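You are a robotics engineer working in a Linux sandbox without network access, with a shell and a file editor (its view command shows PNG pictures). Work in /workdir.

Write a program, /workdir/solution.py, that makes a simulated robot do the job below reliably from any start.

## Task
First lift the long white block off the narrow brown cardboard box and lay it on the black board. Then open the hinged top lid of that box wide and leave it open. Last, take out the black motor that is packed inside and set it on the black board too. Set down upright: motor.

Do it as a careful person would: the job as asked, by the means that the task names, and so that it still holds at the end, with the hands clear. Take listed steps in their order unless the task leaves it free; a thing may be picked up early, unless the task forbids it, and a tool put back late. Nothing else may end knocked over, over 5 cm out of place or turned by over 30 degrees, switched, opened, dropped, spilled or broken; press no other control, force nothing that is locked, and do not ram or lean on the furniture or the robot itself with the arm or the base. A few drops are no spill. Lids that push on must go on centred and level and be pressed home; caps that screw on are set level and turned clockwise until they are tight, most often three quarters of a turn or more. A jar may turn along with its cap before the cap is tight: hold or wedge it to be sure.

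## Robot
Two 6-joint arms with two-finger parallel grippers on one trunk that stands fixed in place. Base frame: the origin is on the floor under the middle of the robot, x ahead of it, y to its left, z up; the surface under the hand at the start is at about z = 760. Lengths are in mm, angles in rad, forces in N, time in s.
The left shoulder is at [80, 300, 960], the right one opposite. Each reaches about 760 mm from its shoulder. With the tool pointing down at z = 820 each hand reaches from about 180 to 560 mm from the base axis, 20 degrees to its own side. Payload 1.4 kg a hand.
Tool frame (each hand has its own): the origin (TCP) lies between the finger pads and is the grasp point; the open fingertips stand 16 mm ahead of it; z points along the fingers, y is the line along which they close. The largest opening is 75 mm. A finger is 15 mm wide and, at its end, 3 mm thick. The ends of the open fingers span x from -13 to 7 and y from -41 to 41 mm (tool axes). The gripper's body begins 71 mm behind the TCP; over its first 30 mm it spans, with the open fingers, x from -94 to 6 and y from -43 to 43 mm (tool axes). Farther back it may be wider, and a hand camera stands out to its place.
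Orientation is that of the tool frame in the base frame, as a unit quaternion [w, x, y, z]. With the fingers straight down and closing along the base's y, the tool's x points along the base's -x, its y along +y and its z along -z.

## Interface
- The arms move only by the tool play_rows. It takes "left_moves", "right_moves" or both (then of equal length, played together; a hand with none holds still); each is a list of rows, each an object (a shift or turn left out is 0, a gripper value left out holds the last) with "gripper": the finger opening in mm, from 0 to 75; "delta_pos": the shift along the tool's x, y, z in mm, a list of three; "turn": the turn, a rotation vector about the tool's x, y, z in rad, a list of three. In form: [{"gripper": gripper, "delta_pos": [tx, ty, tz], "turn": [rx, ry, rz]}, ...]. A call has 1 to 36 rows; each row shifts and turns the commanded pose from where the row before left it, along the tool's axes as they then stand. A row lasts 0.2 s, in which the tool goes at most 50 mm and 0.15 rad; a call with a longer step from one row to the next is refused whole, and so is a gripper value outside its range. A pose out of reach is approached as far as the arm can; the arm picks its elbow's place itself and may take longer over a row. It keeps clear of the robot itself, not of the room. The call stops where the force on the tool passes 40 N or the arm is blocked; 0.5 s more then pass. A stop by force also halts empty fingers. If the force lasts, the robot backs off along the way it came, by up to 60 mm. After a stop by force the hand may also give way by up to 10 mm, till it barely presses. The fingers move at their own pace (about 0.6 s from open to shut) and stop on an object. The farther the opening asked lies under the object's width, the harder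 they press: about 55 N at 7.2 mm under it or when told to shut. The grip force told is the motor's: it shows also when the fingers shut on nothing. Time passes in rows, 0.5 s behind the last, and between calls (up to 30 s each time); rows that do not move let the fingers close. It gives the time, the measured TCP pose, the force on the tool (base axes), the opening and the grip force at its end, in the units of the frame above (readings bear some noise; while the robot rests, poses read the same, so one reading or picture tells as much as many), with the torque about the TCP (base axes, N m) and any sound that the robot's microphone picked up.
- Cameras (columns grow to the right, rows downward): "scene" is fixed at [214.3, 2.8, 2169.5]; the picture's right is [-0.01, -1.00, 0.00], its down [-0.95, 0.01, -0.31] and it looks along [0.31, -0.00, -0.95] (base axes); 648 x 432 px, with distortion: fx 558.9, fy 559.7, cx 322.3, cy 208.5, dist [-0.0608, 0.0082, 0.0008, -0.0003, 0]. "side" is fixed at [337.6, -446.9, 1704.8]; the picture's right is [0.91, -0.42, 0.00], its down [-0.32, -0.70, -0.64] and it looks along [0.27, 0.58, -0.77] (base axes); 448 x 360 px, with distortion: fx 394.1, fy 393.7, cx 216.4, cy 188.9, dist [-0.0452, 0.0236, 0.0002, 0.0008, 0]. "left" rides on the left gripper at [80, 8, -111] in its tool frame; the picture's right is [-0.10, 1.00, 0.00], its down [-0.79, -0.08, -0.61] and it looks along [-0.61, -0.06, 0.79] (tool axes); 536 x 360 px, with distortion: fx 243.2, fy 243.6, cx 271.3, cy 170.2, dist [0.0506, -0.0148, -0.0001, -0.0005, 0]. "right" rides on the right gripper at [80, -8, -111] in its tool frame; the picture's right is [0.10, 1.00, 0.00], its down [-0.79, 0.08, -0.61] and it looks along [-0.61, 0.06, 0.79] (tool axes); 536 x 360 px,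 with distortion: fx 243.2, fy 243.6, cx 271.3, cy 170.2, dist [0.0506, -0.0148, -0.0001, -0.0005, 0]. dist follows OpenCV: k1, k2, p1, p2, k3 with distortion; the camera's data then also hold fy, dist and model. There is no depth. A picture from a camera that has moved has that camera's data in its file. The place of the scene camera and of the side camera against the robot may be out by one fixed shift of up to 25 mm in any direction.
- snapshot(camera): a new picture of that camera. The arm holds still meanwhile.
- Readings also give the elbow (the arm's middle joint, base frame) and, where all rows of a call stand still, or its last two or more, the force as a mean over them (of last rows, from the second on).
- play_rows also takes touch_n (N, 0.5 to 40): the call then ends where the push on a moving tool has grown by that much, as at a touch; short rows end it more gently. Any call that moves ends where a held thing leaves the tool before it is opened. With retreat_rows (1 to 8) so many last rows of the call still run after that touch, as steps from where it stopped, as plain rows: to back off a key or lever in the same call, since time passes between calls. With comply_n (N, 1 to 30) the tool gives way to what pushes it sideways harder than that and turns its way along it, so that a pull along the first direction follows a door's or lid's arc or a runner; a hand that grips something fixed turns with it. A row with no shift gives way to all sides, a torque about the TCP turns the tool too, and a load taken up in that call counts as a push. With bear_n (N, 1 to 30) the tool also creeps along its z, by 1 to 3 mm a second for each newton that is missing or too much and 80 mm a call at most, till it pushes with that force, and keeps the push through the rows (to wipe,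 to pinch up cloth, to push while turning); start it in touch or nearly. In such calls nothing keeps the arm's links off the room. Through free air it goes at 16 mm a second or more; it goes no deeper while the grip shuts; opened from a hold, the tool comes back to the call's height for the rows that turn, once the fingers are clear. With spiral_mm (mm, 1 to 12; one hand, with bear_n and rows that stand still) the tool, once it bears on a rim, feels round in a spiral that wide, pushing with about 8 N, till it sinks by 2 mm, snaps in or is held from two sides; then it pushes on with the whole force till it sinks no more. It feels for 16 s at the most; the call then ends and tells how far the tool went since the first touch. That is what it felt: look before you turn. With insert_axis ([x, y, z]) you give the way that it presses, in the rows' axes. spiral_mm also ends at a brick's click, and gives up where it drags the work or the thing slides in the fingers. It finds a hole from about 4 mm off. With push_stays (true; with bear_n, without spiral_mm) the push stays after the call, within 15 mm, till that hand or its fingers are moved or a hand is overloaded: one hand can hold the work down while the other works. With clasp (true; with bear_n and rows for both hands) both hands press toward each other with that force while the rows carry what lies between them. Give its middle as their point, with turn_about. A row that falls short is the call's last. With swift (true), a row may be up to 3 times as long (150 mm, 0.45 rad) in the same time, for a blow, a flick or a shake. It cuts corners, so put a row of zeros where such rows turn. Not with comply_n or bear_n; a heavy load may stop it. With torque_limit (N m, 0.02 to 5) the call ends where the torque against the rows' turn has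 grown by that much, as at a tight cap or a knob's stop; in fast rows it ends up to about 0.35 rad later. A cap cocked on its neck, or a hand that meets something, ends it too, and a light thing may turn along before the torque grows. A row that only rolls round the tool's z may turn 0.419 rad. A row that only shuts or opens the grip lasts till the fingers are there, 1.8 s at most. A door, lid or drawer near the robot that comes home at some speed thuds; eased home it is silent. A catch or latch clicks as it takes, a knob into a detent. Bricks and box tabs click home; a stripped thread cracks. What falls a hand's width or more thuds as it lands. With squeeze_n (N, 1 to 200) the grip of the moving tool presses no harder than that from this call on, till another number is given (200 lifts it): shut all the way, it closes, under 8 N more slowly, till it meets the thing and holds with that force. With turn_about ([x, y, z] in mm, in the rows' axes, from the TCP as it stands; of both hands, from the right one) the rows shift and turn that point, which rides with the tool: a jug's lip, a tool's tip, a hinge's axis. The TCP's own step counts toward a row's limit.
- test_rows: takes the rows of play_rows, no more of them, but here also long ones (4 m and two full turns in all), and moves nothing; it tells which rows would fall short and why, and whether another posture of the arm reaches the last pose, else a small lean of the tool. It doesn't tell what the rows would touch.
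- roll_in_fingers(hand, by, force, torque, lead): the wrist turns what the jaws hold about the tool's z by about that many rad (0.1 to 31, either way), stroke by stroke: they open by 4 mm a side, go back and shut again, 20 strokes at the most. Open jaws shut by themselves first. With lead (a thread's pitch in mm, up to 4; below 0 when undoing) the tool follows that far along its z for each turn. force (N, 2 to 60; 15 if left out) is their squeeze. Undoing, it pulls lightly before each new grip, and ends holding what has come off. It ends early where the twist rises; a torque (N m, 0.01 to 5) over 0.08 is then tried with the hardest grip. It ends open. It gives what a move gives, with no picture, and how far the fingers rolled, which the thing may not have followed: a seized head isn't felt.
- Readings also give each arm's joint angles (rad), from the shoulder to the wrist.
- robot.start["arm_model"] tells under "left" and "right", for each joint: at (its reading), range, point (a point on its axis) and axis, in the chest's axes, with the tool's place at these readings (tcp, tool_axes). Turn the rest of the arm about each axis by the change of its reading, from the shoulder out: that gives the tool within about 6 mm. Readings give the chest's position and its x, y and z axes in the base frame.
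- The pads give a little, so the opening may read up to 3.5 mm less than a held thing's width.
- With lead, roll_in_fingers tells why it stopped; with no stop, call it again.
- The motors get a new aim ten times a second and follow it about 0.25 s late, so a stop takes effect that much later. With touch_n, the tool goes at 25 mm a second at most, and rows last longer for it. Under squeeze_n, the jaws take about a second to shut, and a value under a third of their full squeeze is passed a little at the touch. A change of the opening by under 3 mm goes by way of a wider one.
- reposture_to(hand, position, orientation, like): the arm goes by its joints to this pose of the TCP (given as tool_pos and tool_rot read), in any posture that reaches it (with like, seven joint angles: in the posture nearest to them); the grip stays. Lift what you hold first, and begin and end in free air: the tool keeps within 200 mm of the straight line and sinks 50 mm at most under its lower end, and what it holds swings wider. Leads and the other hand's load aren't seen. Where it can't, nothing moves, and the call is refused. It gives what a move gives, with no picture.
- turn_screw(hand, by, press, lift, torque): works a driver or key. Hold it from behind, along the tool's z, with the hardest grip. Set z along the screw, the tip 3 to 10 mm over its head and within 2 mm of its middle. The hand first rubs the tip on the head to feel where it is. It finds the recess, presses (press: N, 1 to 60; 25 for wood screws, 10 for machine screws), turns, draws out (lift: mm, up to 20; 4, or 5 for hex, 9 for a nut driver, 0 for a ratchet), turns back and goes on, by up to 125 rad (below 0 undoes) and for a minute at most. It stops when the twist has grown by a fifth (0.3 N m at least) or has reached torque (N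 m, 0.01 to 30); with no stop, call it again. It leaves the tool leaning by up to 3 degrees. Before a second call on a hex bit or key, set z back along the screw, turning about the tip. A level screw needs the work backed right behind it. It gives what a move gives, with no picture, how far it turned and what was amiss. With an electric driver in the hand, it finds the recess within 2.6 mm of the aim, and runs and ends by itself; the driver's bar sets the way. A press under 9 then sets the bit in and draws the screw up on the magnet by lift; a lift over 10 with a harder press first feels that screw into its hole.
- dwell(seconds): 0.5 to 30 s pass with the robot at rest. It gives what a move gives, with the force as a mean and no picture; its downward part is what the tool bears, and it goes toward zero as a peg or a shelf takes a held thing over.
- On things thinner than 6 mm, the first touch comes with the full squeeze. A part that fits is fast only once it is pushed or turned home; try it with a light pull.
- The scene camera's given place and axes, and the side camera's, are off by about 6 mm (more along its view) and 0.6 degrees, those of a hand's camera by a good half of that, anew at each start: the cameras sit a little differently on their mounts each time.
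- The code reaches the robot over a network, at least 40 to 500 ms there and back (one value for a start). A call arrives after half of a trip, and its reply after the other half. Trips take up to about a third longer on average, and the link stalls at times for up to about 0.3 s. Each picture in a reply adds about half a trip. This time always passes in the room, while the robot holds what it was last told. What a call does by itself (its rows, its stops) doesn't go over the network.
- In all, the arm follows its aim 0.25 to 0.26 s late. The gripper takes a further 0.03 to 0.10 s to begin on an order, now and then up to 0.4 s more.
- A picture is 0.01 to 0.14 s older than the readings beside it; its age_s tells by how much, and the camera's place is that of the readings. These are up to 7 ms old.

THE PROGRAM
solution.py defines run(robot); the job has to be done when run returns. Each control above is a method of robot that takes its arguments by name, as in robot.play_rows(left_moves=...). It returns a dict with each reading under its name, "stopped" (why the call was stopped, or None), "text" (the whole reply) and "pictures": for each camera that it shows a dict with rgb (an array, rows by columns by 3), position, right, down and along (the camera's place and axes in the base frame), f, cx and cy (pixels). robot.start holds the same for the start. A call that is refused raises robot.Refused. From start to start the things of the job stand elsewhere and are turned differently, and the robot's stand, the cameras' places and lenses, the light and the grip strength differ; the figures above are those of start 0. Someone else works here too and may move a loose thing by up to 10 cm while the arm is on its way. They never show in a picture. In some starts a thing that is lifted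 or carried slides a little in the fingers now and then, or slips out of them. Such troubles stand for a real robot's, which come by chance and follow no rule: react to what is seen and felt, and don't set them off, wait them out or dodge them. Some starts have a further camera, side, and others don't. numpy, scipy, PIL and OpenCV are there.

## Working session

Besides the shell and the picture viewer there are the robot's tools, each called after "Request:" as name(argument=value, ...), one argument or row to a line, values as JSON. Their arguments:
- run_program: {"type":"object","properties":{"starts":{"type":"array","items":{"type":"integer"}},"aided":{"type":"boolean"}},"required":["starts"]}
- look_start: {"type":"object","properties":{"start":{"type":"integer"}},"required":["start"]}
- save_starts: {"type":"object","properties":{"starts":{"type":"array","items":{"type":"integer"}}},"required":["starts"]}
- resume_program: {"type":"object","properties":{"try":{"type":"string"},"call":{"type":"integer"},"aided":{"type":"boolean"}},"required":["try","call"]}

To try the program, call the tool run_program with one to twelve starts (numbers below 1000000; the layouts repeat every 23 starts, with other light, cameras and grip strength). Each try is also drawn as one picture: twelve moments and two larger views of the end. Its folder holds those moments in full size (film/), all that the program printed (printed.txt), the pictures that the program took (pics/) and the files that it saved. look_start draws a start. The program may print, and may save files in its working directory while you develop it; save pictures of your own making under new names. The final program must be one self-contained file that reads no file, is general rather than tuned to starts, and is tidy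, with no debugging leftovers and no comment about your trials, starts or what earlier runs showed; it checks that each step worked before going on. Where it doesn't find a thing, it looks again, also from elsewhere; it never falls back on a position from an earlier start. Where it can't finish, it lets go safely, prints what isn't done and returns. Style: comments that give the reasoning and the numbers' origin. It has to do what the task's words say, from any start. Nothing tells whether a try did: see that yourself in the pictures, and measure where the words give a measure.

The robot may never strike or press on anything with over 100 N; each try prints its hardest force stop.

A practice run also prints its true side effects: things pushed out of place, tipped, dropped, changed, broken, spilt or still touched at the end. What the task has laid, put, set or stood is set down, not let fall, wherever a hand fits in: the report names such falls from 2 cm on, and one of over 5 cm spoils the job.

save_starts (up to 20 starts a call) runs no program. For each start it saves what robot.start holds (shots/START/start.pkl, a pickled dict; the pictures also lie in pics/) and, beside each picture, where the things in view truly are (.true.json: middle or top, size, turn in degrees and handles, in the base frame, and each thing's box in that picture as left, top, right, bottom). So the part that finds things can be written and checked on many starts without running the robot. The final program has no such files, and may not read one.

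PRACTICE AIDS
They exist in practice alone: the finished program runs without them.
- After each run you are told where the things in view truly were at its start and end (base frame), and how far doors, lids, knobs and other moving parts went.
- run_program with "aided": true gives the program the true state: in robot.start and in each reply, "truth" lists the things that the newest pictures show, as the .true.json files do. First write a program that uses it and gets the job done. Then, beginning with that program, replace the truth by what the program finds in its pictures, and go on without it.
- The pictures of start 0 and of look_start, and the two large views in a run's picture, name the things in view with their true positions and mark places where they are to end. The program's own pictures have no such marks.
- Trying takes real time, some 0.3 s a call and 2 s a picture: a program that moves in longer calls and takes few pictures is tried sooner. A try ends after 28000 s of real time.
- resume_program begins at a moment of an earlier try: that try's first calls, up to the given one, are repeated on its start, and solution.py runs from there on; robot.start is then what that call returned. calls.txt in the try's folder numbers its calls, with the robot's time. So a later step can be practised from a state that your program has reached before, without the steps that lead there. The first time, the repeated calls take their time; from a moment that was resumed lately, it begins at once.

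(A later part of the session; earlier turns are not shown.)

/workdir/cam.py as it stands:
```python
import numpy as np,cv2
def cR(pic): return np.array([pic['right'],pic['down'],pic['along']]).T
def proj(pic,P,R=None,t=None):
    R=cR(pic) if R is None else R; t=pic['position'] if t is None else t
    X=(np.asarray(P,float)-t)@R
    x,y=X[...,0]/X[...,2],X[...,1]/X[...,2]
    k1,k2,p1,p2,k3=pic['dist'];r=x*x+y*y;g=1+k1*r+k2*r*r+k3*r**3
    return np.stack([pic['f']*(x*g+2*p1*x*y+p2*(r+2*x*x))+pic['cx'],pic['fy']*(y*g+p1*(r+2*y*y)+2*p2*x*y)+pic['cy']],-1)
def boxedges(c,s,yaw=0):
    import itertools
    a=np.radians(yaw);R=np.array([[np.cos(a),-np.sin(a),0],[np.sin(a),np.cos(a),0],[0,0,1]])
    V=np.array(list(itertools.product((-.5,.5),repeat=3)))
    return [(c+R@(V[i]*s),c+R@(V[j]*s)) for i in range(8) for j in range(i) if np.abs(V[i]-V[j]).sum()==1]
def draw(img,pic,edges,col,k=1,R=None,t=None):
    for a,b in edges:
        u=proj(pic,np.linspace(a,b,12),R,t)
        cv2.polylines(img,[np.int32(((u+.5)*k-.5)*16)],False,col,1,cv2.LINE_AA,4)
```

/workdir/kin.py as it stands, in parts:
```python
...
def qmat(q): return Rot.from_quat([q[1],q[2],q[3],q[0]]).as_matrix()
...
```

Request:
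run_program(
  starts=[0,3,5,8],
  aided=true,
)

```text
start 0: the program ran to its end; ended at 48 s after 56 calls; force stops 0; side effects: none; picture: runs/006_start0/film.png
truly, at the start (base frame, mm): white block middle [592.0, 156.0, 883.0]; black board middle [515.0, -78.0, 768.0], turned -170.0 degrees; cardboard box lid middle [588.0, 160.0, 874.0], turned to -0.0 degrees (shut 0.0, open 150.0); yellow sticky flag middle [524.0, -318.0, 760.0], turned 138.0 degrees; flat usb plug middle [466.0, 456.0, 764.0], turned -5.0 degrees; small screwdriver middle [563.0, -394.0, 767.0], turned -53.0 degrees; usb lead middle [616.0, 304.0, 764.0]; cardboard box middle [591.0, 160.0, 816.0], turned 90.0 degrees; data plug middle [562.0, 456.0, 764.0], turned 30.0 degrees; eraser middle [450.0, -520.0, 766.0], turned -110.0 degrees; sticky note pad middle [610.0, -439.0, 769.0], turned -70.0 degrees; yellow sticky flag middle [513.0, -42.0, 779.0], turned 101.0 degrees; yellow pencil middle [664.0, -426.0, 764.0], turned -92.0 degrees; yellow sticky flag middle [518.0, 24.0, 777.0], turned 8.0 degrees; data lead middle [717.0, 243.0, 766.0]; jog button middle [630.0, 570.0, 803.0], slid to -0.0 (shut 0.0, open 3.0)
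truly, at the end (base frame, mm): white block middle [592.0, 156.0, 883.0]; black board middle [515.0, -78.0, 768.0], turned -170.0 degrees; cardboard box lid middle [588.0, 160.0, 874.0], turned to -0.0 degrees (shut 0.0, open 150.0); yellow sticky flag middle [524.0, -318.0, 760.0], turned 138.0 degrees; yellow sticky flag middle [518.0, 24.0, 777.0], turned 8.0 degrees; small screwdriver middle [563.0, -394.0, 767.0], turned -53.0 degrees; yellow sticky flag middle [513.0, -42.0, 779.0], turned 101.0 degrees; cardboard box middle [591.0, 160.0, 816.0], turned 90.0 degrees; eraser middle [450.0, -520.0, 766.0], turned -110.0 degrees; driver bit middle [629.0, -398.0, 763.0], turned -88.0 degrees; sticky note pad middle [610.0, -439.0, 769.0], turned -70.0 degrees; yellow pencil middle [664.0, -426.0, 764.0], turned -92.0 degrees; self test button middle [752.0, -16.0, 798.0], slid to -0.0 (shut 0.0, open 2.0); usb lead middle [616.0, 304.0, 764.0]; yellow jar lid middle [711.0, -494.0, 844.0], turned -90.0 degrees; marker pen middle [460.0, -650.0, 769.0], turned -78.0 degrees
truly, parts that move: cardboard box lid turns from 0 (shut) to 150 (open) degrees: -0 at the start, -0 to -0 on the way, -0 at the end; jog button slides from 0 (shut) to 3 (open) mm: -0 at the start, -0 to -0 on the way, -0 at the end; self test button slides from 0 (shut) to 2 (open) mm: -0 at the start, -0 to -0 on the way, -0 at the end; control box power switch turns from -9 (shut) to 9 (open) degrees: 9 at the start, 9 to 9 on the way, 9 at the end; home button slides from 0 (shut) to 2 (open) mm: -0 at the start, -0 to -0 on the way, -0 at the end; clear button slides from 0 (shut) to 2 (open) mm: -0 at the start, -0 to -0 on the way, -0 at the end

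start 3: the program ran to its end; ended at 66 s after 56 calls; force stops 0; side effects: none; picture: runs/006_start3/film.png
truly, at the start (base frame, mm): white block middle [579.0, 170.0, 883.0]; black board middle [492.0, -97.0, 768.0], turned -3.0 degrees; cardboard box lid middle [588.0, 160.0, 874.0], turned to -0.0 degrees (shut 0.0, open 150.0); yellow sticky flag middle [465.0, -195.0, 777.0], turned 174.0 degrees; yellow sticky flag middle [524.0, -318.0, 760.0], turned 138.0 degrees; yellow sticky flag middle [483.0, -131.0, 779.0], turned -93.0 degrees; flat usb plug middle [466.0, 456.0, 764.0], turned -5.0 degrees; small screwdriver middle [563.0, -394.0, 767.0], turned -53.0 degrees; usb lead middle [616.0, 304.0, 764.0]; cardboard box middle [591.0, 160.0, 816.0], turned 90.0 degrees; eraser middle [450.0, -520.0, 766.0], turned -110.0 degrees; data plug middle [562.0, 456.0, 764.0], turned 30.0 degrees; driver bit middle [629.0, -398.0, 763.0], turned -88.0 degrees; sticky note pad middle [610.0, -439.0, 769.0], turned -70.0 degrees; yellow pencil middle [664.0, -426.0, 764.0], turned -92.0 degrees; data lead middle [717.0, 243.0, 766.0]
truly, at the end (base frame, mm): white block middle [579.0, 170.0, 883.0]; black board middle [492.0, -97.0, 768.0], turned -3.0 degrees; cardboard box lid middle [588.0, 160.0, 874.0], turned to -0.0 degrees (shut 0.0, open 150.0); yellow sticky flag middle [465.0, -195.0, 777.0], turned 174.0 degrees; yellow sticky flag middle [524.0, -318.0, 760.0], turned 138.0 degrees; yellow sticky flag middle [483.0, -131.0, 779.0], turned -93.0 degrees; small screwdriver middle [563.0, -394.0, 767.0], turned -53.0 degrees; eraser middle [450.0, -520.0, 766.0], turned -110.0 degrees; cardboard box middle [591.0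, 160.0, 816.0], turned 90.0 degrees; driver bit middle [629.0, -398.0, 763.0], turned -88.0 degrees; sticky note pad middle [610.0, -439.0, 769.0], turned -70.0 degrees; yellow pencil middle [664.0, -426.0, 764.0], turned -92.0 degrees; yellow jar lid middle [711.0, -494.0, 844.0], turned -90.0 degrees; marker pen middle [460.0, -650.0, 769.0], turned -78.0 degrees; usb lead middle [616.0, 304.0, 764.0]; washer jar middle [711.0, -494.0, 808.0], turned -90.0 degrees
truly, parts that move: cardboard box lid turns from 0 (shut) to 150 (open) degrees: -0 at the start, -0 to -0 on the way, -0 at the end; control box power switch turns from -9 (shut) to 9 (open) degrees: 9 at the start, 9 to 9 on the way, 9 at the end; self test button slides from 0 (shut) to 2 (open) mm: -0 at the start, -0 to -0 on the way, -0 at the end; home button slides from 0 (shut) to 2 (open) mm: -0 at the start, -0 to -0 on the way, -0 at the end

start 5: the program ran to its end; ended at 45 s after 56 calls; force stops 0; side effects: none; picture: runs/006_start5/film.png
truly, at the start (base frame, mm): white block middle [582.0, 208.0, 883.0]; black board middle [584.0, -26.0, 768.0], turned -92.0 degrees; cardboard box lid middle [588.0, 210.0, 874.0], turned to -0.0 degrees (shut 0.0, open 150.0); yellow sticky flag middle [524.0, -268.0, 760.0], turned 138.0 degrees; eraser middle [450.0, -470.0, 766.0], turned -110.0 degrees; small screwdriver middle [563.0, -344.0, 767.0], turned -53.0 degrees; cardboard box middle [591.0, 210.0, 816.0], turned 90.0 degrees; flat usb plug middle [466.0, 506.0, 764.0], turned -5.0 degrees; usb lead middle [616.0, 354.0, 764.0]; sticky note pad middle [610.0, -389.0, 769.0], turned -70.0 degrees; driver bit middle [629.0, -348.0, 763.0], turned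 -88.0 degrees; data plug middle [562.0, 506.0, 764.0], turned 30.0 degrees; yellow pencil middle [664.0, -376.0, 764.0], turned -92.0 degrees; marker pen middle [460.0, -600.0, 769.0], turned -78.0 degrees; yellow sticky flag middle [485.0, -2.0, 777.0], turned 85.0 degrees; yellow sticky flag middle [549.0, -19.0, 779.0], turned 178.0 degrees
truly, at the end (base frame, mm): white block middle [582.0, 208.0, 883.0]; black board middle [584.0, -26.0, 768.0], turned -92.0 degrees; cardboard box lid middle [588.0, 210.0, 874.0], turned to -0.0 degrees (shut 0.0, open 150.0); yellow sticky flag middle [524.0, -268.0, 760.0], turned 138.0 degrees; eraser middle [450.0, -470.0, 766.0], turned -110.0 degrees; small screwdriver middle [563.0, -344.0, 767.0], turned -53.0 degrees; sticky note pad middle [610.0, -389.0, 769.0], turned -70.0 degrees; driver bit middle [629.0, -348.0, 763.0], turned -88.0 degrees; yellow sticky flag middle [485.0, -2.0, 777.0], turned 85.0 degrees; cardboard box middle [591.0, 210.0, 816.0], turned 90.0 degrees; yellow sticky flag middle [549.0, -19.0, 779.0], turned 178.0 degrees; yellow pencil middle [664.0, -376.0, 764.0], turned -92.0 degrees; marker pen middle [460.0, -600.0, 769.0], turned -78.0 degrees; yellow jar lid middle [711.0, -444.0, 844.0], turned -90.0 degrees; washer jar middle [711.0, -444.0, 808.0], turned -90.0 degrees; self test button middle [752.0, 34.0, 798.0], slid to -0.0 (shut 0.0, open 2.0)
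truly, parts that move: cardboard box lid turns from 0 (shut) to 150 (open) degrees: -0 at the start, -0 to -0 on the way, -0 at the end; self test button slides from 0 (shut) to 2 (open) mm: -0 at the start, -0 to -0 on the way, -0 at the end; home button slides from 0 (shut) to 2 (open) mm: -0 at the start, -0 to -0 on the way, -0 at the end

start 8: the program ran to its end; ended at 55 s after 56 calls; force stops 0; side effects: none; picture: runs/006_start8/film.png
truly, at the start (base frame, mm): white block middle [634.0, 151.0, 883.0]; black board middle [532.0, -131.0, 769.0], turned 81.0 degrees; cardboard box lid middle [588.0, 160.0, 874.0], turned to -0.0 degrees (shut 0.0, open 150.0); yellow sticky flag middle [524.0, -318.0, 760.0], turned 138.0 degrees; flat usb plug middle [466.0, 456.0, 764.0], turned -5.0 degrees; small screwdriver middle [563.0, -394.0, 767.0], turned -53.0 degrees; usb lead middle [616.0, 304.0, 764.0]; cardboard box middle [591.0, 160.0, 816.0], turned 90.0 degrees; eraser middle [450.0, -520.0, 766.0], turned -110.0 degrees; data plug middle [562.0, 456.0, 764.0], turned 30.0 degrees; yellow sticky flag middle [564.0, -143.0, 779.0], turned -9.0 degrees; driver bit middle [629.0, -398.0, 763.0], turned -88.0 degrees; sticky note pad middle [610.0, -439.0, 769.0], turned -70.0 degrees; yellow sticky flag middle [627.0, -167.0, 777.0], turned -102.0 degrees; yellow pencil middle [664.0, -426.0, 764.0], turned -92.0 degrees; data lead middle [717.0, 243.0, 766.0]
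truly, at the end (base frame, mm): white block middle [634.0, 151.0, 883.0]; black board middle [532.0, -131.0, 769.0], turned 81.0 degrees; cardboard box lid middle [588.0, 160.0, 874.0], turned to -0.0 degrees (shut 0.0, open 150.0); yellow sticky flag middle [524.0, -318.0, 760.0], turned 138.0 degrees; small screwdriver middle [563.0, -394.0, 767.0], turned -53.0 degrees; eraser middle [450.0, -520.0, 766.0], turned -110.0 degrees; yellow sticky flag middle [564.0, -143.0, 779.0], turned -9.0 degrees; cardboard box middle [591.0, 160.0, 816.0], turned 90.0 degrees; driver bit middle [629.0, -398.0, 763.0], turned -88.0 degrees; sticky note pad middle [610.0, -439.0, 769.0], turned -70.0 degrees; yellow sticky flag middle [627.0, -167.0, 777.0], turned -102.0 degrees; yellow pencil middle [664.0, -426.0, 764.0], turned -92.0 degrees; yellow jar lid middle [711.0, -494.0, 844.0], turned -90.0 degrees; usb lead middle [616.0, 304.0, 764.0]; washer jar middle [711.0, -494.0, 808.0], turned -90.0 degrees; steel washer middle [711.0, -495.0, 774.0], turned -30.0 degrees
truly, parts that move: cardboard box lid turns from 0 (shut) to 150 (open) degrees: -0 at the start, -0 to -0 on the way, -0 at the end; self test button slides from 0 (shut) to 2 (open) mm: -0 at the start, -0 to -0 on the way, -0 at the end; home button slides from 0 (shut) to 2 (open) mm: -0 at the start, -0 to -0 on the way, -0 at the end; clear button slides from 0 (shut) to 2 (open) mm: -0 at the start, -0 to -0 on the way, -0 at the end
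```

```bash
cd /workdir; python3 - <<'E'
import pickle,numpy as np
np.set_printoptions(precision=1,suppress=True,linewidth=200)
for s in (0,3,5,8):
    L=pickle.load(open(f'runs/006_start{s}/log.pkl','rb'))[-38:-1]
    P=np.array([l[2]['left_tool_pos'] for l in L]);D=np.diff(P,axis=0)
    F=np.array([l[2]['left_ft_force'] for l in L])[1:]
    for k,ax in enumerate((1,2,0)):
        print(s,'xyz'[ax],D[12*k:12*k+12,ax],' F',F[12*k:12*k+12,ax])
E
python3 - <<'E'
import pickle,cv2,numpy as np
rows=[]
for s in (0,3,5,8):
    rows.append(np.hstack([pickle.load(open(f'/workdir/runs/006_start{s}/snap{i:02d}.pkl','rb'))[0]['pictures']['left']['rgb'][::-1,::-1,::-1] for i in (0,3,4,7)]))
cv2.imwrite('/workdir/v/a.png',cv2.resize(np.vstack(rows),None,fx=.85,fy=.85,interpolation=cv2.INTER_AREA))
E
```

```text
0 y [ 1.8  3.2  3.8  3.6 -1.2 -1.4 -3.2 -3.3 -3.7 -3.5  1.1  1.8]  F [ 0.7 -1.4 -0.9 -1.2  0.2  2.1  1.7  1.8  2.3  2.9 -0.1 -0.7]
0 z [ 0.  -0.5  3.6  4.2 -0.2 -1.8 -2.1 -2.8 -2.9 -4.9  0.   0.9]  F [-0.9 -1.9 -1.6 -1.4  1.5  1.7  1.4  1.5  1.8  1.6 -1.3 -2.8]
0 x [ 4.3  2.   3.5  3.5 -0.5 -4.5 -3.4 -3.2 -2.9 -2.1  0.9  3.1]  F [-8.5 -4.8 -5.3 -6.3  3.2  4.9  6.7  5.4  7.2 10.4 -4.7 -4.2]
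3 y [ 1.5  3.1  3.2  2.4 -0.7 -1.5 -2.7 -4.5 -3.4 -3.8  1.5  1.3]  F [ 1.5  0.7 -1.2 -3.  -0.1  1.9  1.7  3.2  2.8  4.9  0.3 -0.8]
3 z [ 0.  -0.5  3.6  4.4 -0.1 -3.9 -1.6 -2.9 -3.6 -3.1  0.2 -0.4]  F [-0.5 -1.7 -4.1 -2.6  0.9 -0.7  1.1  1.7  2.5  1.  -2.1 -1.9]
3 x [ 3.7  2.9  2.9  4.5 -1.4 -4.1 -3.2 -2.8 -3.1 -3.   1.5  3.9]  F [ -4.4  -6.4 -10.2  -2.7   3.3   7.4  11.   10.    4.9   5.3  -1.8  -4. ]
5 y [ 1.4  0.8  2.5  2.8 -0.9 -1.4 -3.8 -2.5 -3.  -3.8  2.1  0.5]  F [ 3.1  0.4 -0.5  0.   0.   1.5  1.6  3.2  2.3  0.9 -1.7 -0.1]
5 z [-0.1  2.5  1.7  1.7  0.5  0.3 -4.4 -2.2 -2.2 -3.7 -0.5  0.3]  F [-1.  -2.2 -1.5 -2.1 -1.2  2.1  1.4  1.9  0.6  2.3 -1.3 -1.7]
5 x [ 3.3  3.8  2.7  3.2  0.  -5.  -2.2 -3.8 -2.5 -3.8  0.   4.9]  F [-9.4 -6.6 -8.8 -6.1  1.2  4.2  9.7  6.5  5.1  7.1 -2.6 -6.2]
8 y [ 1.2  2.8  3.7  2.3 -0.7 -1.5 -2.5 -4.4 -3.8 -3.1  1.4  1.7]  F [-1.6 -2.8 -1.2 -2.   1.1  1.8  1.7  2.7  4.6  0.8 -0.9 -2.5]
8 z [-0.1  3.2  0.3  2.4  0.  -1.2 -0.8 -4.1 -1.4 -2.4 -0.9  1.2]  F [ 0.2 -2.9 -2.3 -3.2  0.1  0.8  2.5  1.3  1.7  3.2 -0.4 -2.3]
8 x [ 2.7  2.8  2.8  4.2 -0.2 -4.8 -3.7 -3.1 -2.3 -3.9  0.5  4.8]  F [-11.   -5.1  -7.8  -9.1   0.    5.8   6.3   4.8   6.3   8.8  -1.5  -4.2]
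```

View /workdir/v/a.png

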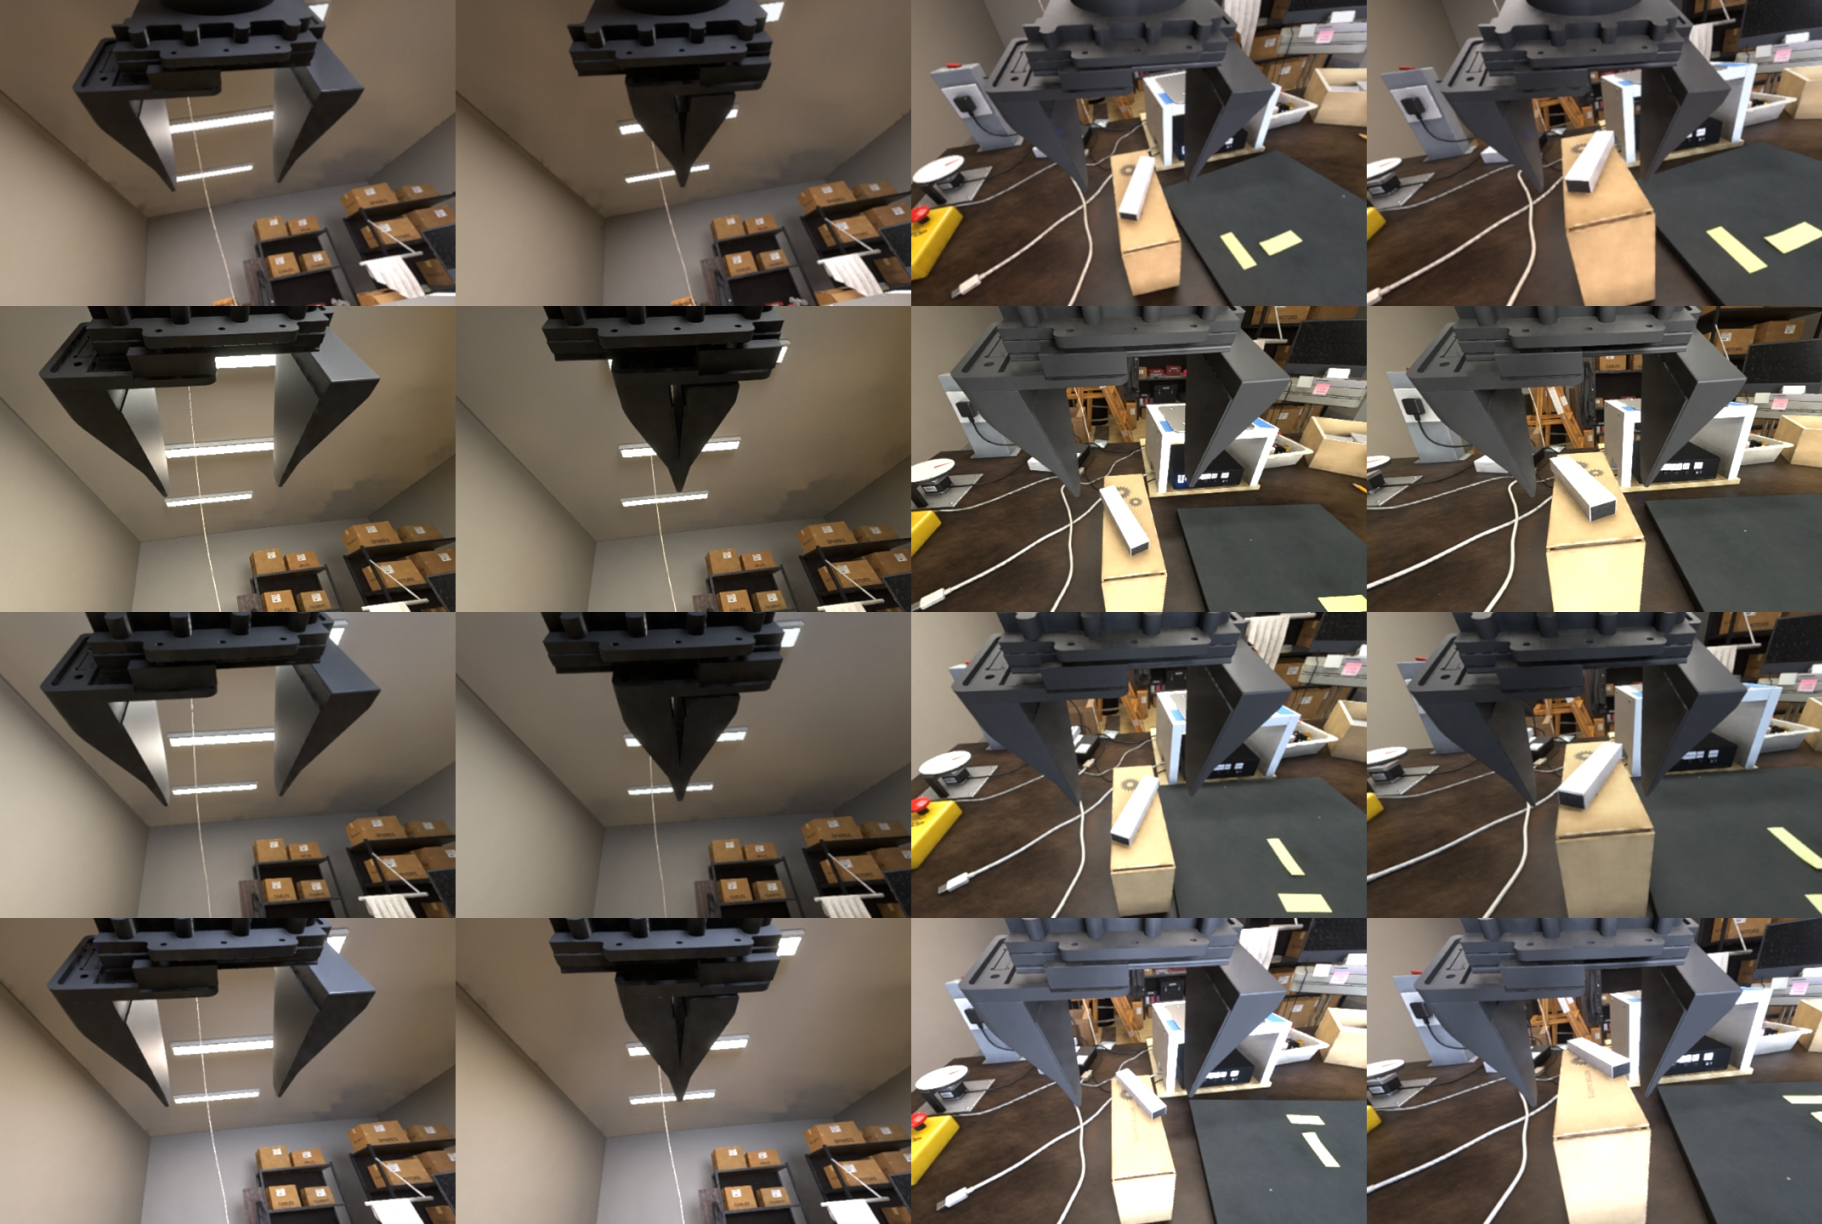

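```bash
cd /workdir; python3 - <<'E'
import pickle,cv2,numpy as np
from cam import *
from kin import *
ims=[]
for s,i in ((3,0),(5,2)):
    r,l=pickle.load(open(f'/workdir/runs/006_start{s}/snap{i:02d}.pkl','rb'))
    p=r['pictures']['left'];im=p['rgb'][:,:,::-1].astype(np.float32)
    im=(255*(im/255)**.55).astype(np.uint8)
    k=3;im=cv2.resize(im,None,fx=k,fy=k,interpolation=cv2.INTER_CUBIC)
    R=qmat(l['left_tool_rot']);t=np.array(l['left_tool_pos']);o=l['left_opening']/2
    for P in ([0,o,16],[0,-o,16],[0,o,0],[0,-o,0],[7,o,0],[-13,o,0],[7,-o,0],[-13,-o,0]):
        u=(proj(p,t+R@np.array(P))+.5)*k-.5;cv2.circle(im,tuple(map(int,u)),3,(0,0,255),-1)
    im=im[::-1,::-1]
    ims.append(im[:730,120:1400] if i==0 else im[:730,500:1100])
cv2.imwrite('/workdir/v/a.png',np.hstack(ims))
E
```

```text
(no output)
```

View /workdir/v/a.png

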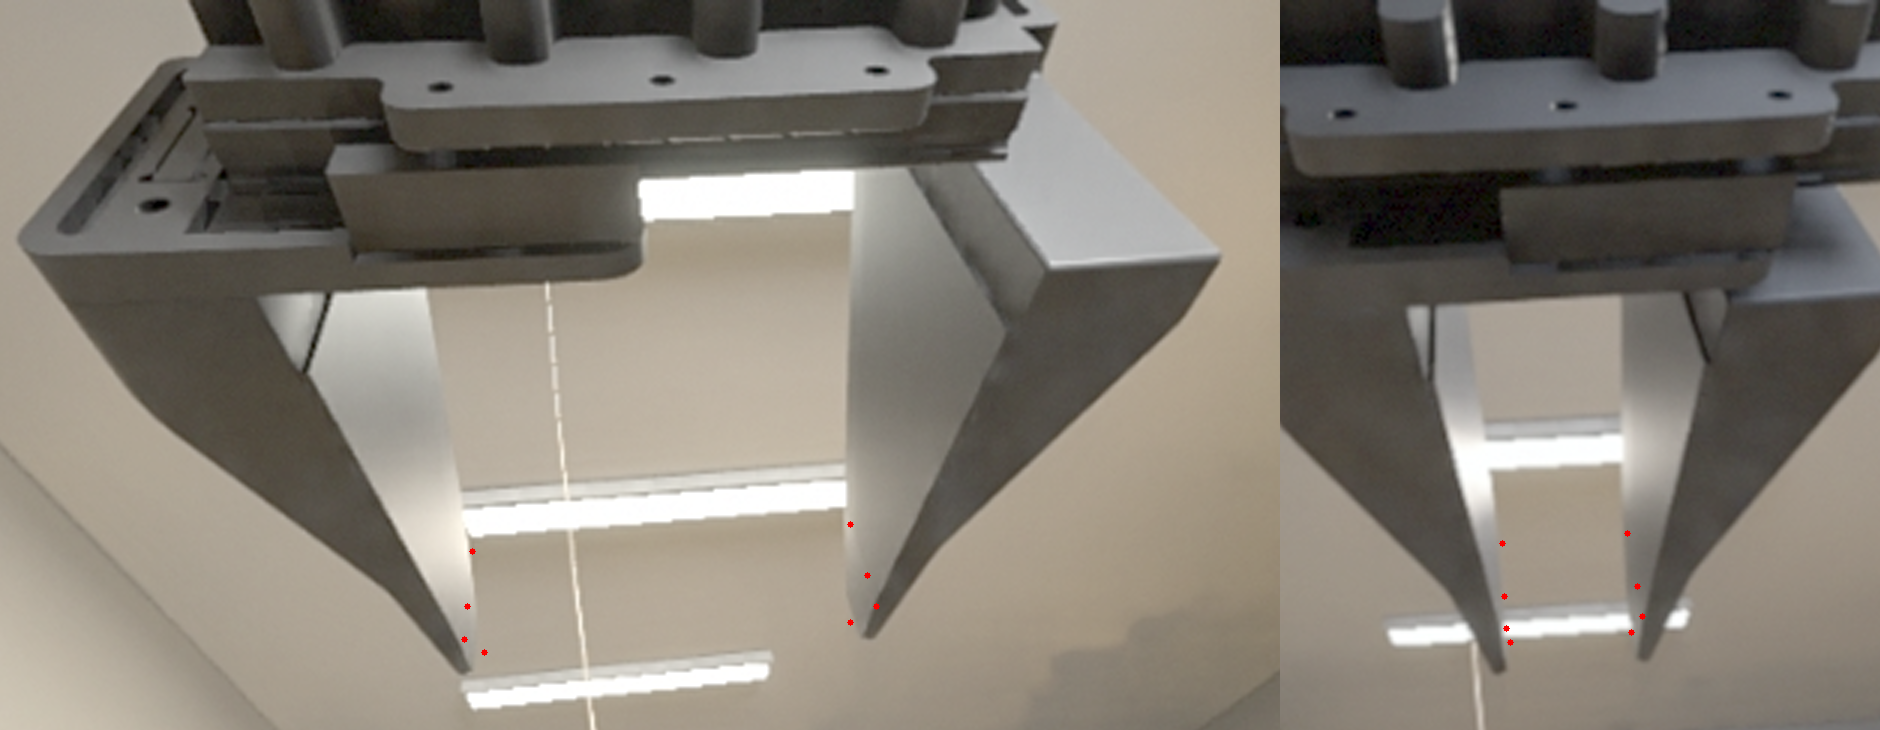

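```bash
cd /workdir; cat > calib_fingers.py <<'E'
import pickle,cv2,numpy as np
from scipy.optimize import least_squares
from scipy.ndimage import map_coordinates,gaussian_filter
from cam import *
from kin import *
np.set_printoptions(precision=2,suppress=True,linewidth=200)
C0=np.array([80,8,-111.]);al=np.array([-.609,-.06,.791]);al/=np.linalg.norm(al);ri=np.array([-.098,.995,0]);ri-=al*(al@ri);ri/=np.linalg.norm(ri);R0=np.array([ri,np.cross(al,ri),al]).T
data=[]
S=(0,3,5,8)
for k,s in enumerate(S):
    for i in range(4):
        r,l=pickle.load(open(f'runs/006_start{s}/snap{i:02d}.pkl','rb'))
        p=r['pictures']['left'];data.append((k,l['left_opening']/2,p,gaussian_filter(p['rgb'].astype(float).mean(2),.7)))
        R=qmat(l['left_tool_rot']);t=np.array(l['left_tool_pos'])
        if i==0: print(R.T@(p['position']-t),R.T@cR(p))
# hand-marked vertices in start 3, opening 75 (3x, rotated, cropped at 120), put on the plane x=6
def px(u,v): return np.array([535-((u+120+.5)/3-.5),359-((v+.5)/3-.5)])
A=[(170,60),(17,238),(150,410),(390,592),(462,668)];B=[(1035,72),(1221,257),(1180,320),(935,548),(873,635)]
p=data[4][2];c3=C0+al*8
def back(uv,x=6):
    n=cv2.undistortPoints(uv.reshape(1,1,2),np.array([[p['f'],0,p['cx']],[0,p['fy'],p['cy']],[0,0,1]]),p['dist']).ravel()
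    d=R0@np.r_[n,1];return c3+d*(x-c3[0])/d[0]
V=np.array([[back(px(*a),-30 if j==0 else 6) for j,a in enumerate(F)] for F in (A,B)])
V[0,:,1]-=37.5;V[1,:,1]+=37.5
print(V)
# tip positions in each image for the start guess
x=np.r_[V.ravel(),np.array([[*(al*d),0,0,0] for d in (-5,8,8,5)]).ravel()]
fr=np.linspace(.12,.88,10)
def model(x,k,o):
    V=x[:30].reshape(2,5,3).copy();V[0,:,1]+=o;V[1,:,1]-=o
    c=x[30+6*k:36+6*k];R=Rot.from_rotvec(np.radians(c[3:])).as_matrix()@R0
    a=V[:,:-1,None]+(V[:,1:,None]-V[:,:-1,None])*fr[:,None];b=a+(V[:,1:,None]-V[:,:-1,None])*.01
    u=proj(p,a,R,C0+c[:3]);w=proj(p,b,R,C0+c[:3])-u;w/=np.linalg.norm(w,axis=-1,keepdims=True)
    n=np.stack([-w[...,1],w[...,0]],-1);n[1]*=-1
    use=np.ones(u.shape[:3],bool)
    if o<30: use[:,0]=False
    if o<20: use[1,1]=False; use[0,1,:4]=False
    if o<30: use[1,0]=False
    use[:,0,:3]=False
    return u[use],n[use]
for reach in (25,18,12,8,5,3,3):
    obs=[]
    for k,o,p_,g in data:
        u,n=model(x,k,o);s=np.arange(-reach,reach+.01,.25)
        def sm(d): 
            q=u[:,None]+n[:,None]*(s+d)[None,:,None];return map_coordinates(g,[q[...,1],q[...,0]],order=1,mode='nearest')
        a,b=sm(.75),sm(-.75)
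        G=(a-b)/(np.minimum(a,b)+30) if reach>5 else a-b
        j=G.argmax(1);obs.append((u+n*s[j][:,None],n,(a-b).max(1)>4))
    def res(x):
        r=[(((model(x,k,o)[0]-t)*n).sum(1)*w) for (k,o,_,_),(t,n,w) in zip(data,obs)]
        c=x[30:].reshape(-1,6);Vx=x[:30].reshape(2,5,3)
        return np.r_[np.concatenate(r),(c/[4,4,4,.35,.35,.35]).ravel()*.5,(x[:30]-V.ravel())/(1 if reach>8 else 30),(Vx[0,2:,1]+Vx[1,2:,1])[1:]*10,(Vx[:,4,2]-16)*5, (Vx[0,4]-Vx[1,4])[[0,2]]*5]
    r=least_squares(res,x,loss='cauchy',f_scale=max(.4,reach/6));x=r.x
    print(reach,np.median(np.abs(r.fun)))
print(x[:30].reshape(2,5,3));print(x[30:].reshape(-1,6))
ims=[]
for (k,o,p_,g),(t,n,w) in list(zip(data,obs))[::3]:
    im=(255*(p_['rgb'][:,:,::-1]/255)**.6).astype(np.uint8).copy()
    for u in model(x,k,o)[0]: cv2.circle(im,tuple(np.int32(u*16)),16,(0,0,255),-1,cv2.LINE_AA,4)
    ims.append(im[::-1,::-1][:260])
cv2.imwrite('v/a.png',np.vstack([np.hstack(ims[:3]),np.hstack(ims[3:6])]))
E
python3 calib_fingers.py
```

```text
[  80.19    8.18 -111.02] [[-0.1  -0.79 -0.61]
 [ 1.   -0.08 -0.06]
 [ 0.   -0.61  0.79]]
[  79.81    7.59 -110.4 ] [[-0.1  -0.79 -0.61]
 [ 1.   -0.07 -0.06]
 [ 0.   -0.61  0.79]]
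[  80.26    7.65 -111.26] [[-0.1  -0.79 -0.61]
 [ 1.   -0.08 -0.06]
 [ 0.   -0.61  0.79]]
[  80.36    7.84 -110.76] [[-0.1  -0.79 -0.61]
 [ 1.   -0.08 -0.06]
 [ 0.   -0.61  0.79]]
[[[-30.    18.19 -71.53]
  [  6.    21.4  -69.75]
  [  6.    20.89 -50.42]
  [  6.     6.22 -14.25]
  [  6.     0.84   9.59]]

 [[-30.   -12.61 -67.01]
  [  6.   -20.66 -61.52]
  [  6.   -20.57 -53.96]
  [  6.    -3.6  -14.6 ]
  [  6.     0.85  10.26]]]
25 0.4118540241285218
18 0.3856799227832932
12 0.37301350873400646
8 0.3254423579181831
5 0.3254605694521412
3 0.2551975219237232
3 0.2771235420931123
[[[-28.25  14.45 -75.92]
  [  3.82  24.9  -61.36]
  [  8.45  21.63 -54.26]
  [  8.26   6.49 -17.87]
  [  7.88   0.35  16.  ]]

 [[-30.47 -27.04 -63.07]
  [  4.85 -25.73 -63.83]
  [  6.2  -24.47 -56.82]
  [  7.93  -6.49 -18.28]
  [  7.86  -0.35  16.  ]]]
[[ 4.27 -0.47 -9.73 -0.38 -0.14 -0.62]
 [-1.77 -1.76  1.51  0.08  0.06 -0.28]
 [-3.45 -1.56  0.15 -0.03  0.07 -0.19]
 [ 0.91 -0.55  0.08  0.33 -0.01 -0.12]]
```

View /workdir/v/a.png

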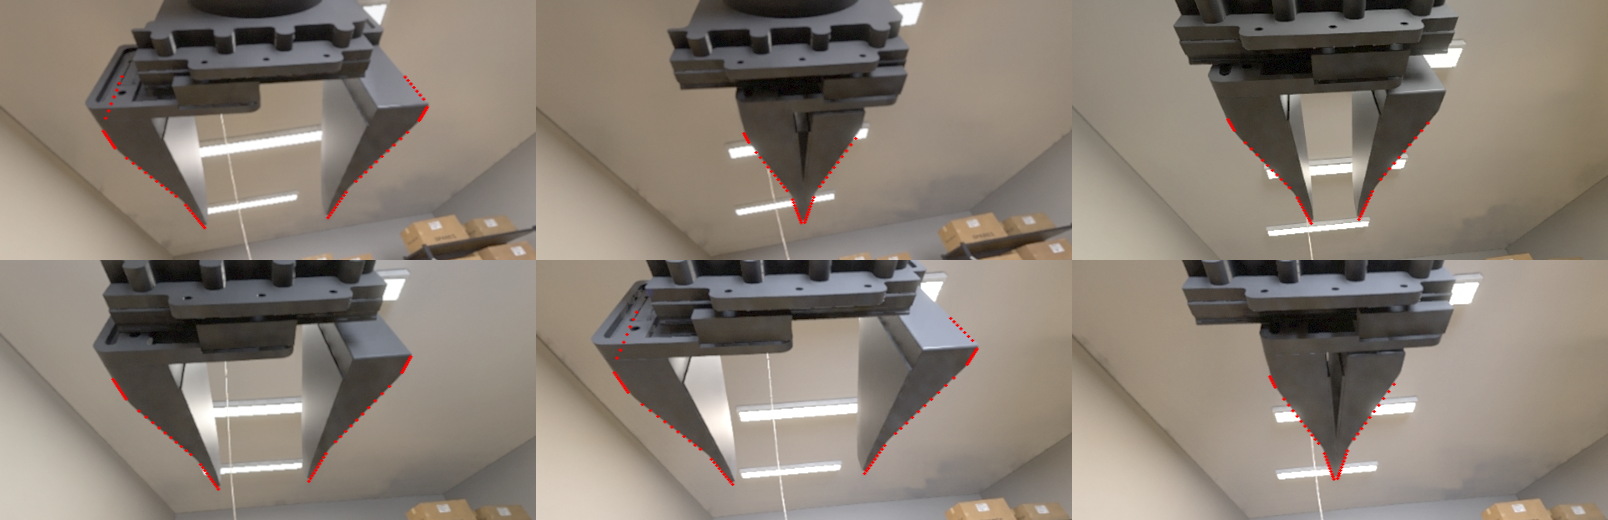

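```bash
cd /workdir; cat > calib2.py <<'E'
import pickle,cv2,numpy as np,glob,sys
from scipy.optimize import least_squares
from cam import *
from kin import *
np.set_printoptions(precision=2,suppress=True,linewidth=200)
C0=np.array([80,8,-111.]);al=np.array([-.609,-.06,.791]);al/=np.linalg.norm(al);ri=np.array([-.098,.995,0]);ri-=al*(al@ri);ri/=np.linalg.norm(ri);R0=np.array([ri,np.cross(al,ri),al]).T
V0=np.array([[6.5,1,16],[6.5,-1,16],[6,23,-68],[6,-23,-62]])
def marks(p,o):
    V=V0+np.outer([1,-1,1,-1],[0,o,0]);u=proj(p,V,R0,C0)
    K=4;g=cv2.GaussianBlur(p['rgb'].astype(np.float32).mean(2),(0,0),.6)
    out=[]
    for q,d in zip(u,([0,-1],[0,-1],[1,-.1],[-1,-.1])):
        r=18 if d[0]==0 else 40
        x0,y0=np.int32(q)-r;w=cv2.resize(g[y0:y0+2*r,x0:x0+2*r],None,fx=K,fy=K,interpolation=cv2.INTER_CUBIC)
        lo,hi=np.percentile(w,3),np.percentile(w,50 if d[0]==0 else 70)
        n,lab,st,_=cv2.connectedComponentsWithStats(np.uint8(w<(lo+hi)/2))
        ys,xs=np.nonzero(lab==1+st[1:,4].argmax());P=(np.c_[xs,ys]+.5)/K-.5+[x0,y0];s=P@d
        out.append(P[s>s.max()-.6].mean(0))
    return np.array(out)
data=[];S=(0,3,5,8);ims=[]
for k,s in enumerate(S):
    for i in range(3):
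        r,l=pickle.load(open(f'runs/006_start{s}/snap{i:02d}.pkl','rb'))
        p=r['pictures']['left'];o=l['left_opening']/2;m=marks(p,o);data.append((k,o,m))
        if i==0:
            im=(255*(p['rgb'][:,:,::-1]/255)**.6).astype(np.uint8).copy()
            for u in m: cv2.circle(im,tuple(np.int32(u*16)),16,(0,0,255),-1,cv2.LINE_AA,4)
            ims.append(im[::-1,::-1][:260])
cv2.imwrite('v/a.png',np.vstack([np.hstack(ims[:2]),np.hstack(ims[2:4])]))
def res(x,show=False):
    V=V0.copy();V[0,1]=x[0];V[1,1]=-x[0];V[2:]=x[1:7].reshape(2,3);c=x[7:].reshape(-1,6);r=[]
    for k,o,m in data:
        e=proj(p,V+np.outer([1,-1,1,-1],[0,o,0]),Rot.from_rotvec(np.radians(c[k,3:])).as_matrix()@R0,C0+c[k,:3])-m
        if o<20: e[2:]=0
        r.append(e.ravel())
        if show: print(k,o,e.ravel())
    return np.r_[np.concatenate(r),(c/[5,5,5,.35,.35,.35]).ravel()*.4]
r=least_squares(res,np.r_[1,V0[2:].ravel(),np.zeros(24)],loss='soft_l1',f_scale=.5)
res(r.x,True);print(r.x[:7]);print(r.x[7:].reshape(-1,6))
E
python3 calib2.py
```

```text
0 37.5 [ 0.02  0.01  0.17 -0.01 -1.28  0.1  -0.05 -0.03]
0 25.05 [ 0.37  0.5   0.12 -0.08  0.39 -6.24 -0.61  0.71]
0 12.6 [ 0.61 -0.25  0.07  0.05  0.    0.    0.    0.  ]
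1 37.4 [ 0.2   0.02  0.22 -0.14 -0.22 -0.32 -0.29  0.18]
1 24.9 [-0.17 -0.    0.28  0.14  0.04  0.21  0.08  0.01]
1 12.6 [ 0.29 -0.07 -0.09 -0.11  0.    0.    0.    0.  ]
2 37.45 [ 0.31 -0.06 -0.16 -0.12  0.24  0.14 -0.29 -0.03]
2 24.9 [ 0.11  0.19  0.3  -0.21 -0.77 -0.5   0.21  0.35]
2 12.5 [-0.08  0.2   0.12 -0.01  0.    0.    0.    0.  ]
3 37.45 [-0.93 -0.3  -0.37  0.21  0.27  0.24  0.53 -0.63]
3 25.05 [-0.8  -0.06 -0.36 -0.01  0.34  0.79  0.32 -0.62]
3 12.6 [-0.62 -0.11 -0.47  0.39  0.    0.    0.    0.  ]
[  1.5    5.    23.33 -67.22   6.38 -24.51 -59.17]
[[ 5.01  1.27 -4.02  0.04 -0.47 -0.07]
 [-1.81 -1.34  6.37  0.08  0.13  0.07]
 [-3.35 -1.57  5.24 -0.13 -0.02  0.02]
 [ 0.56 -0.54  3.8  -0.11  0.33  0.26]]
```

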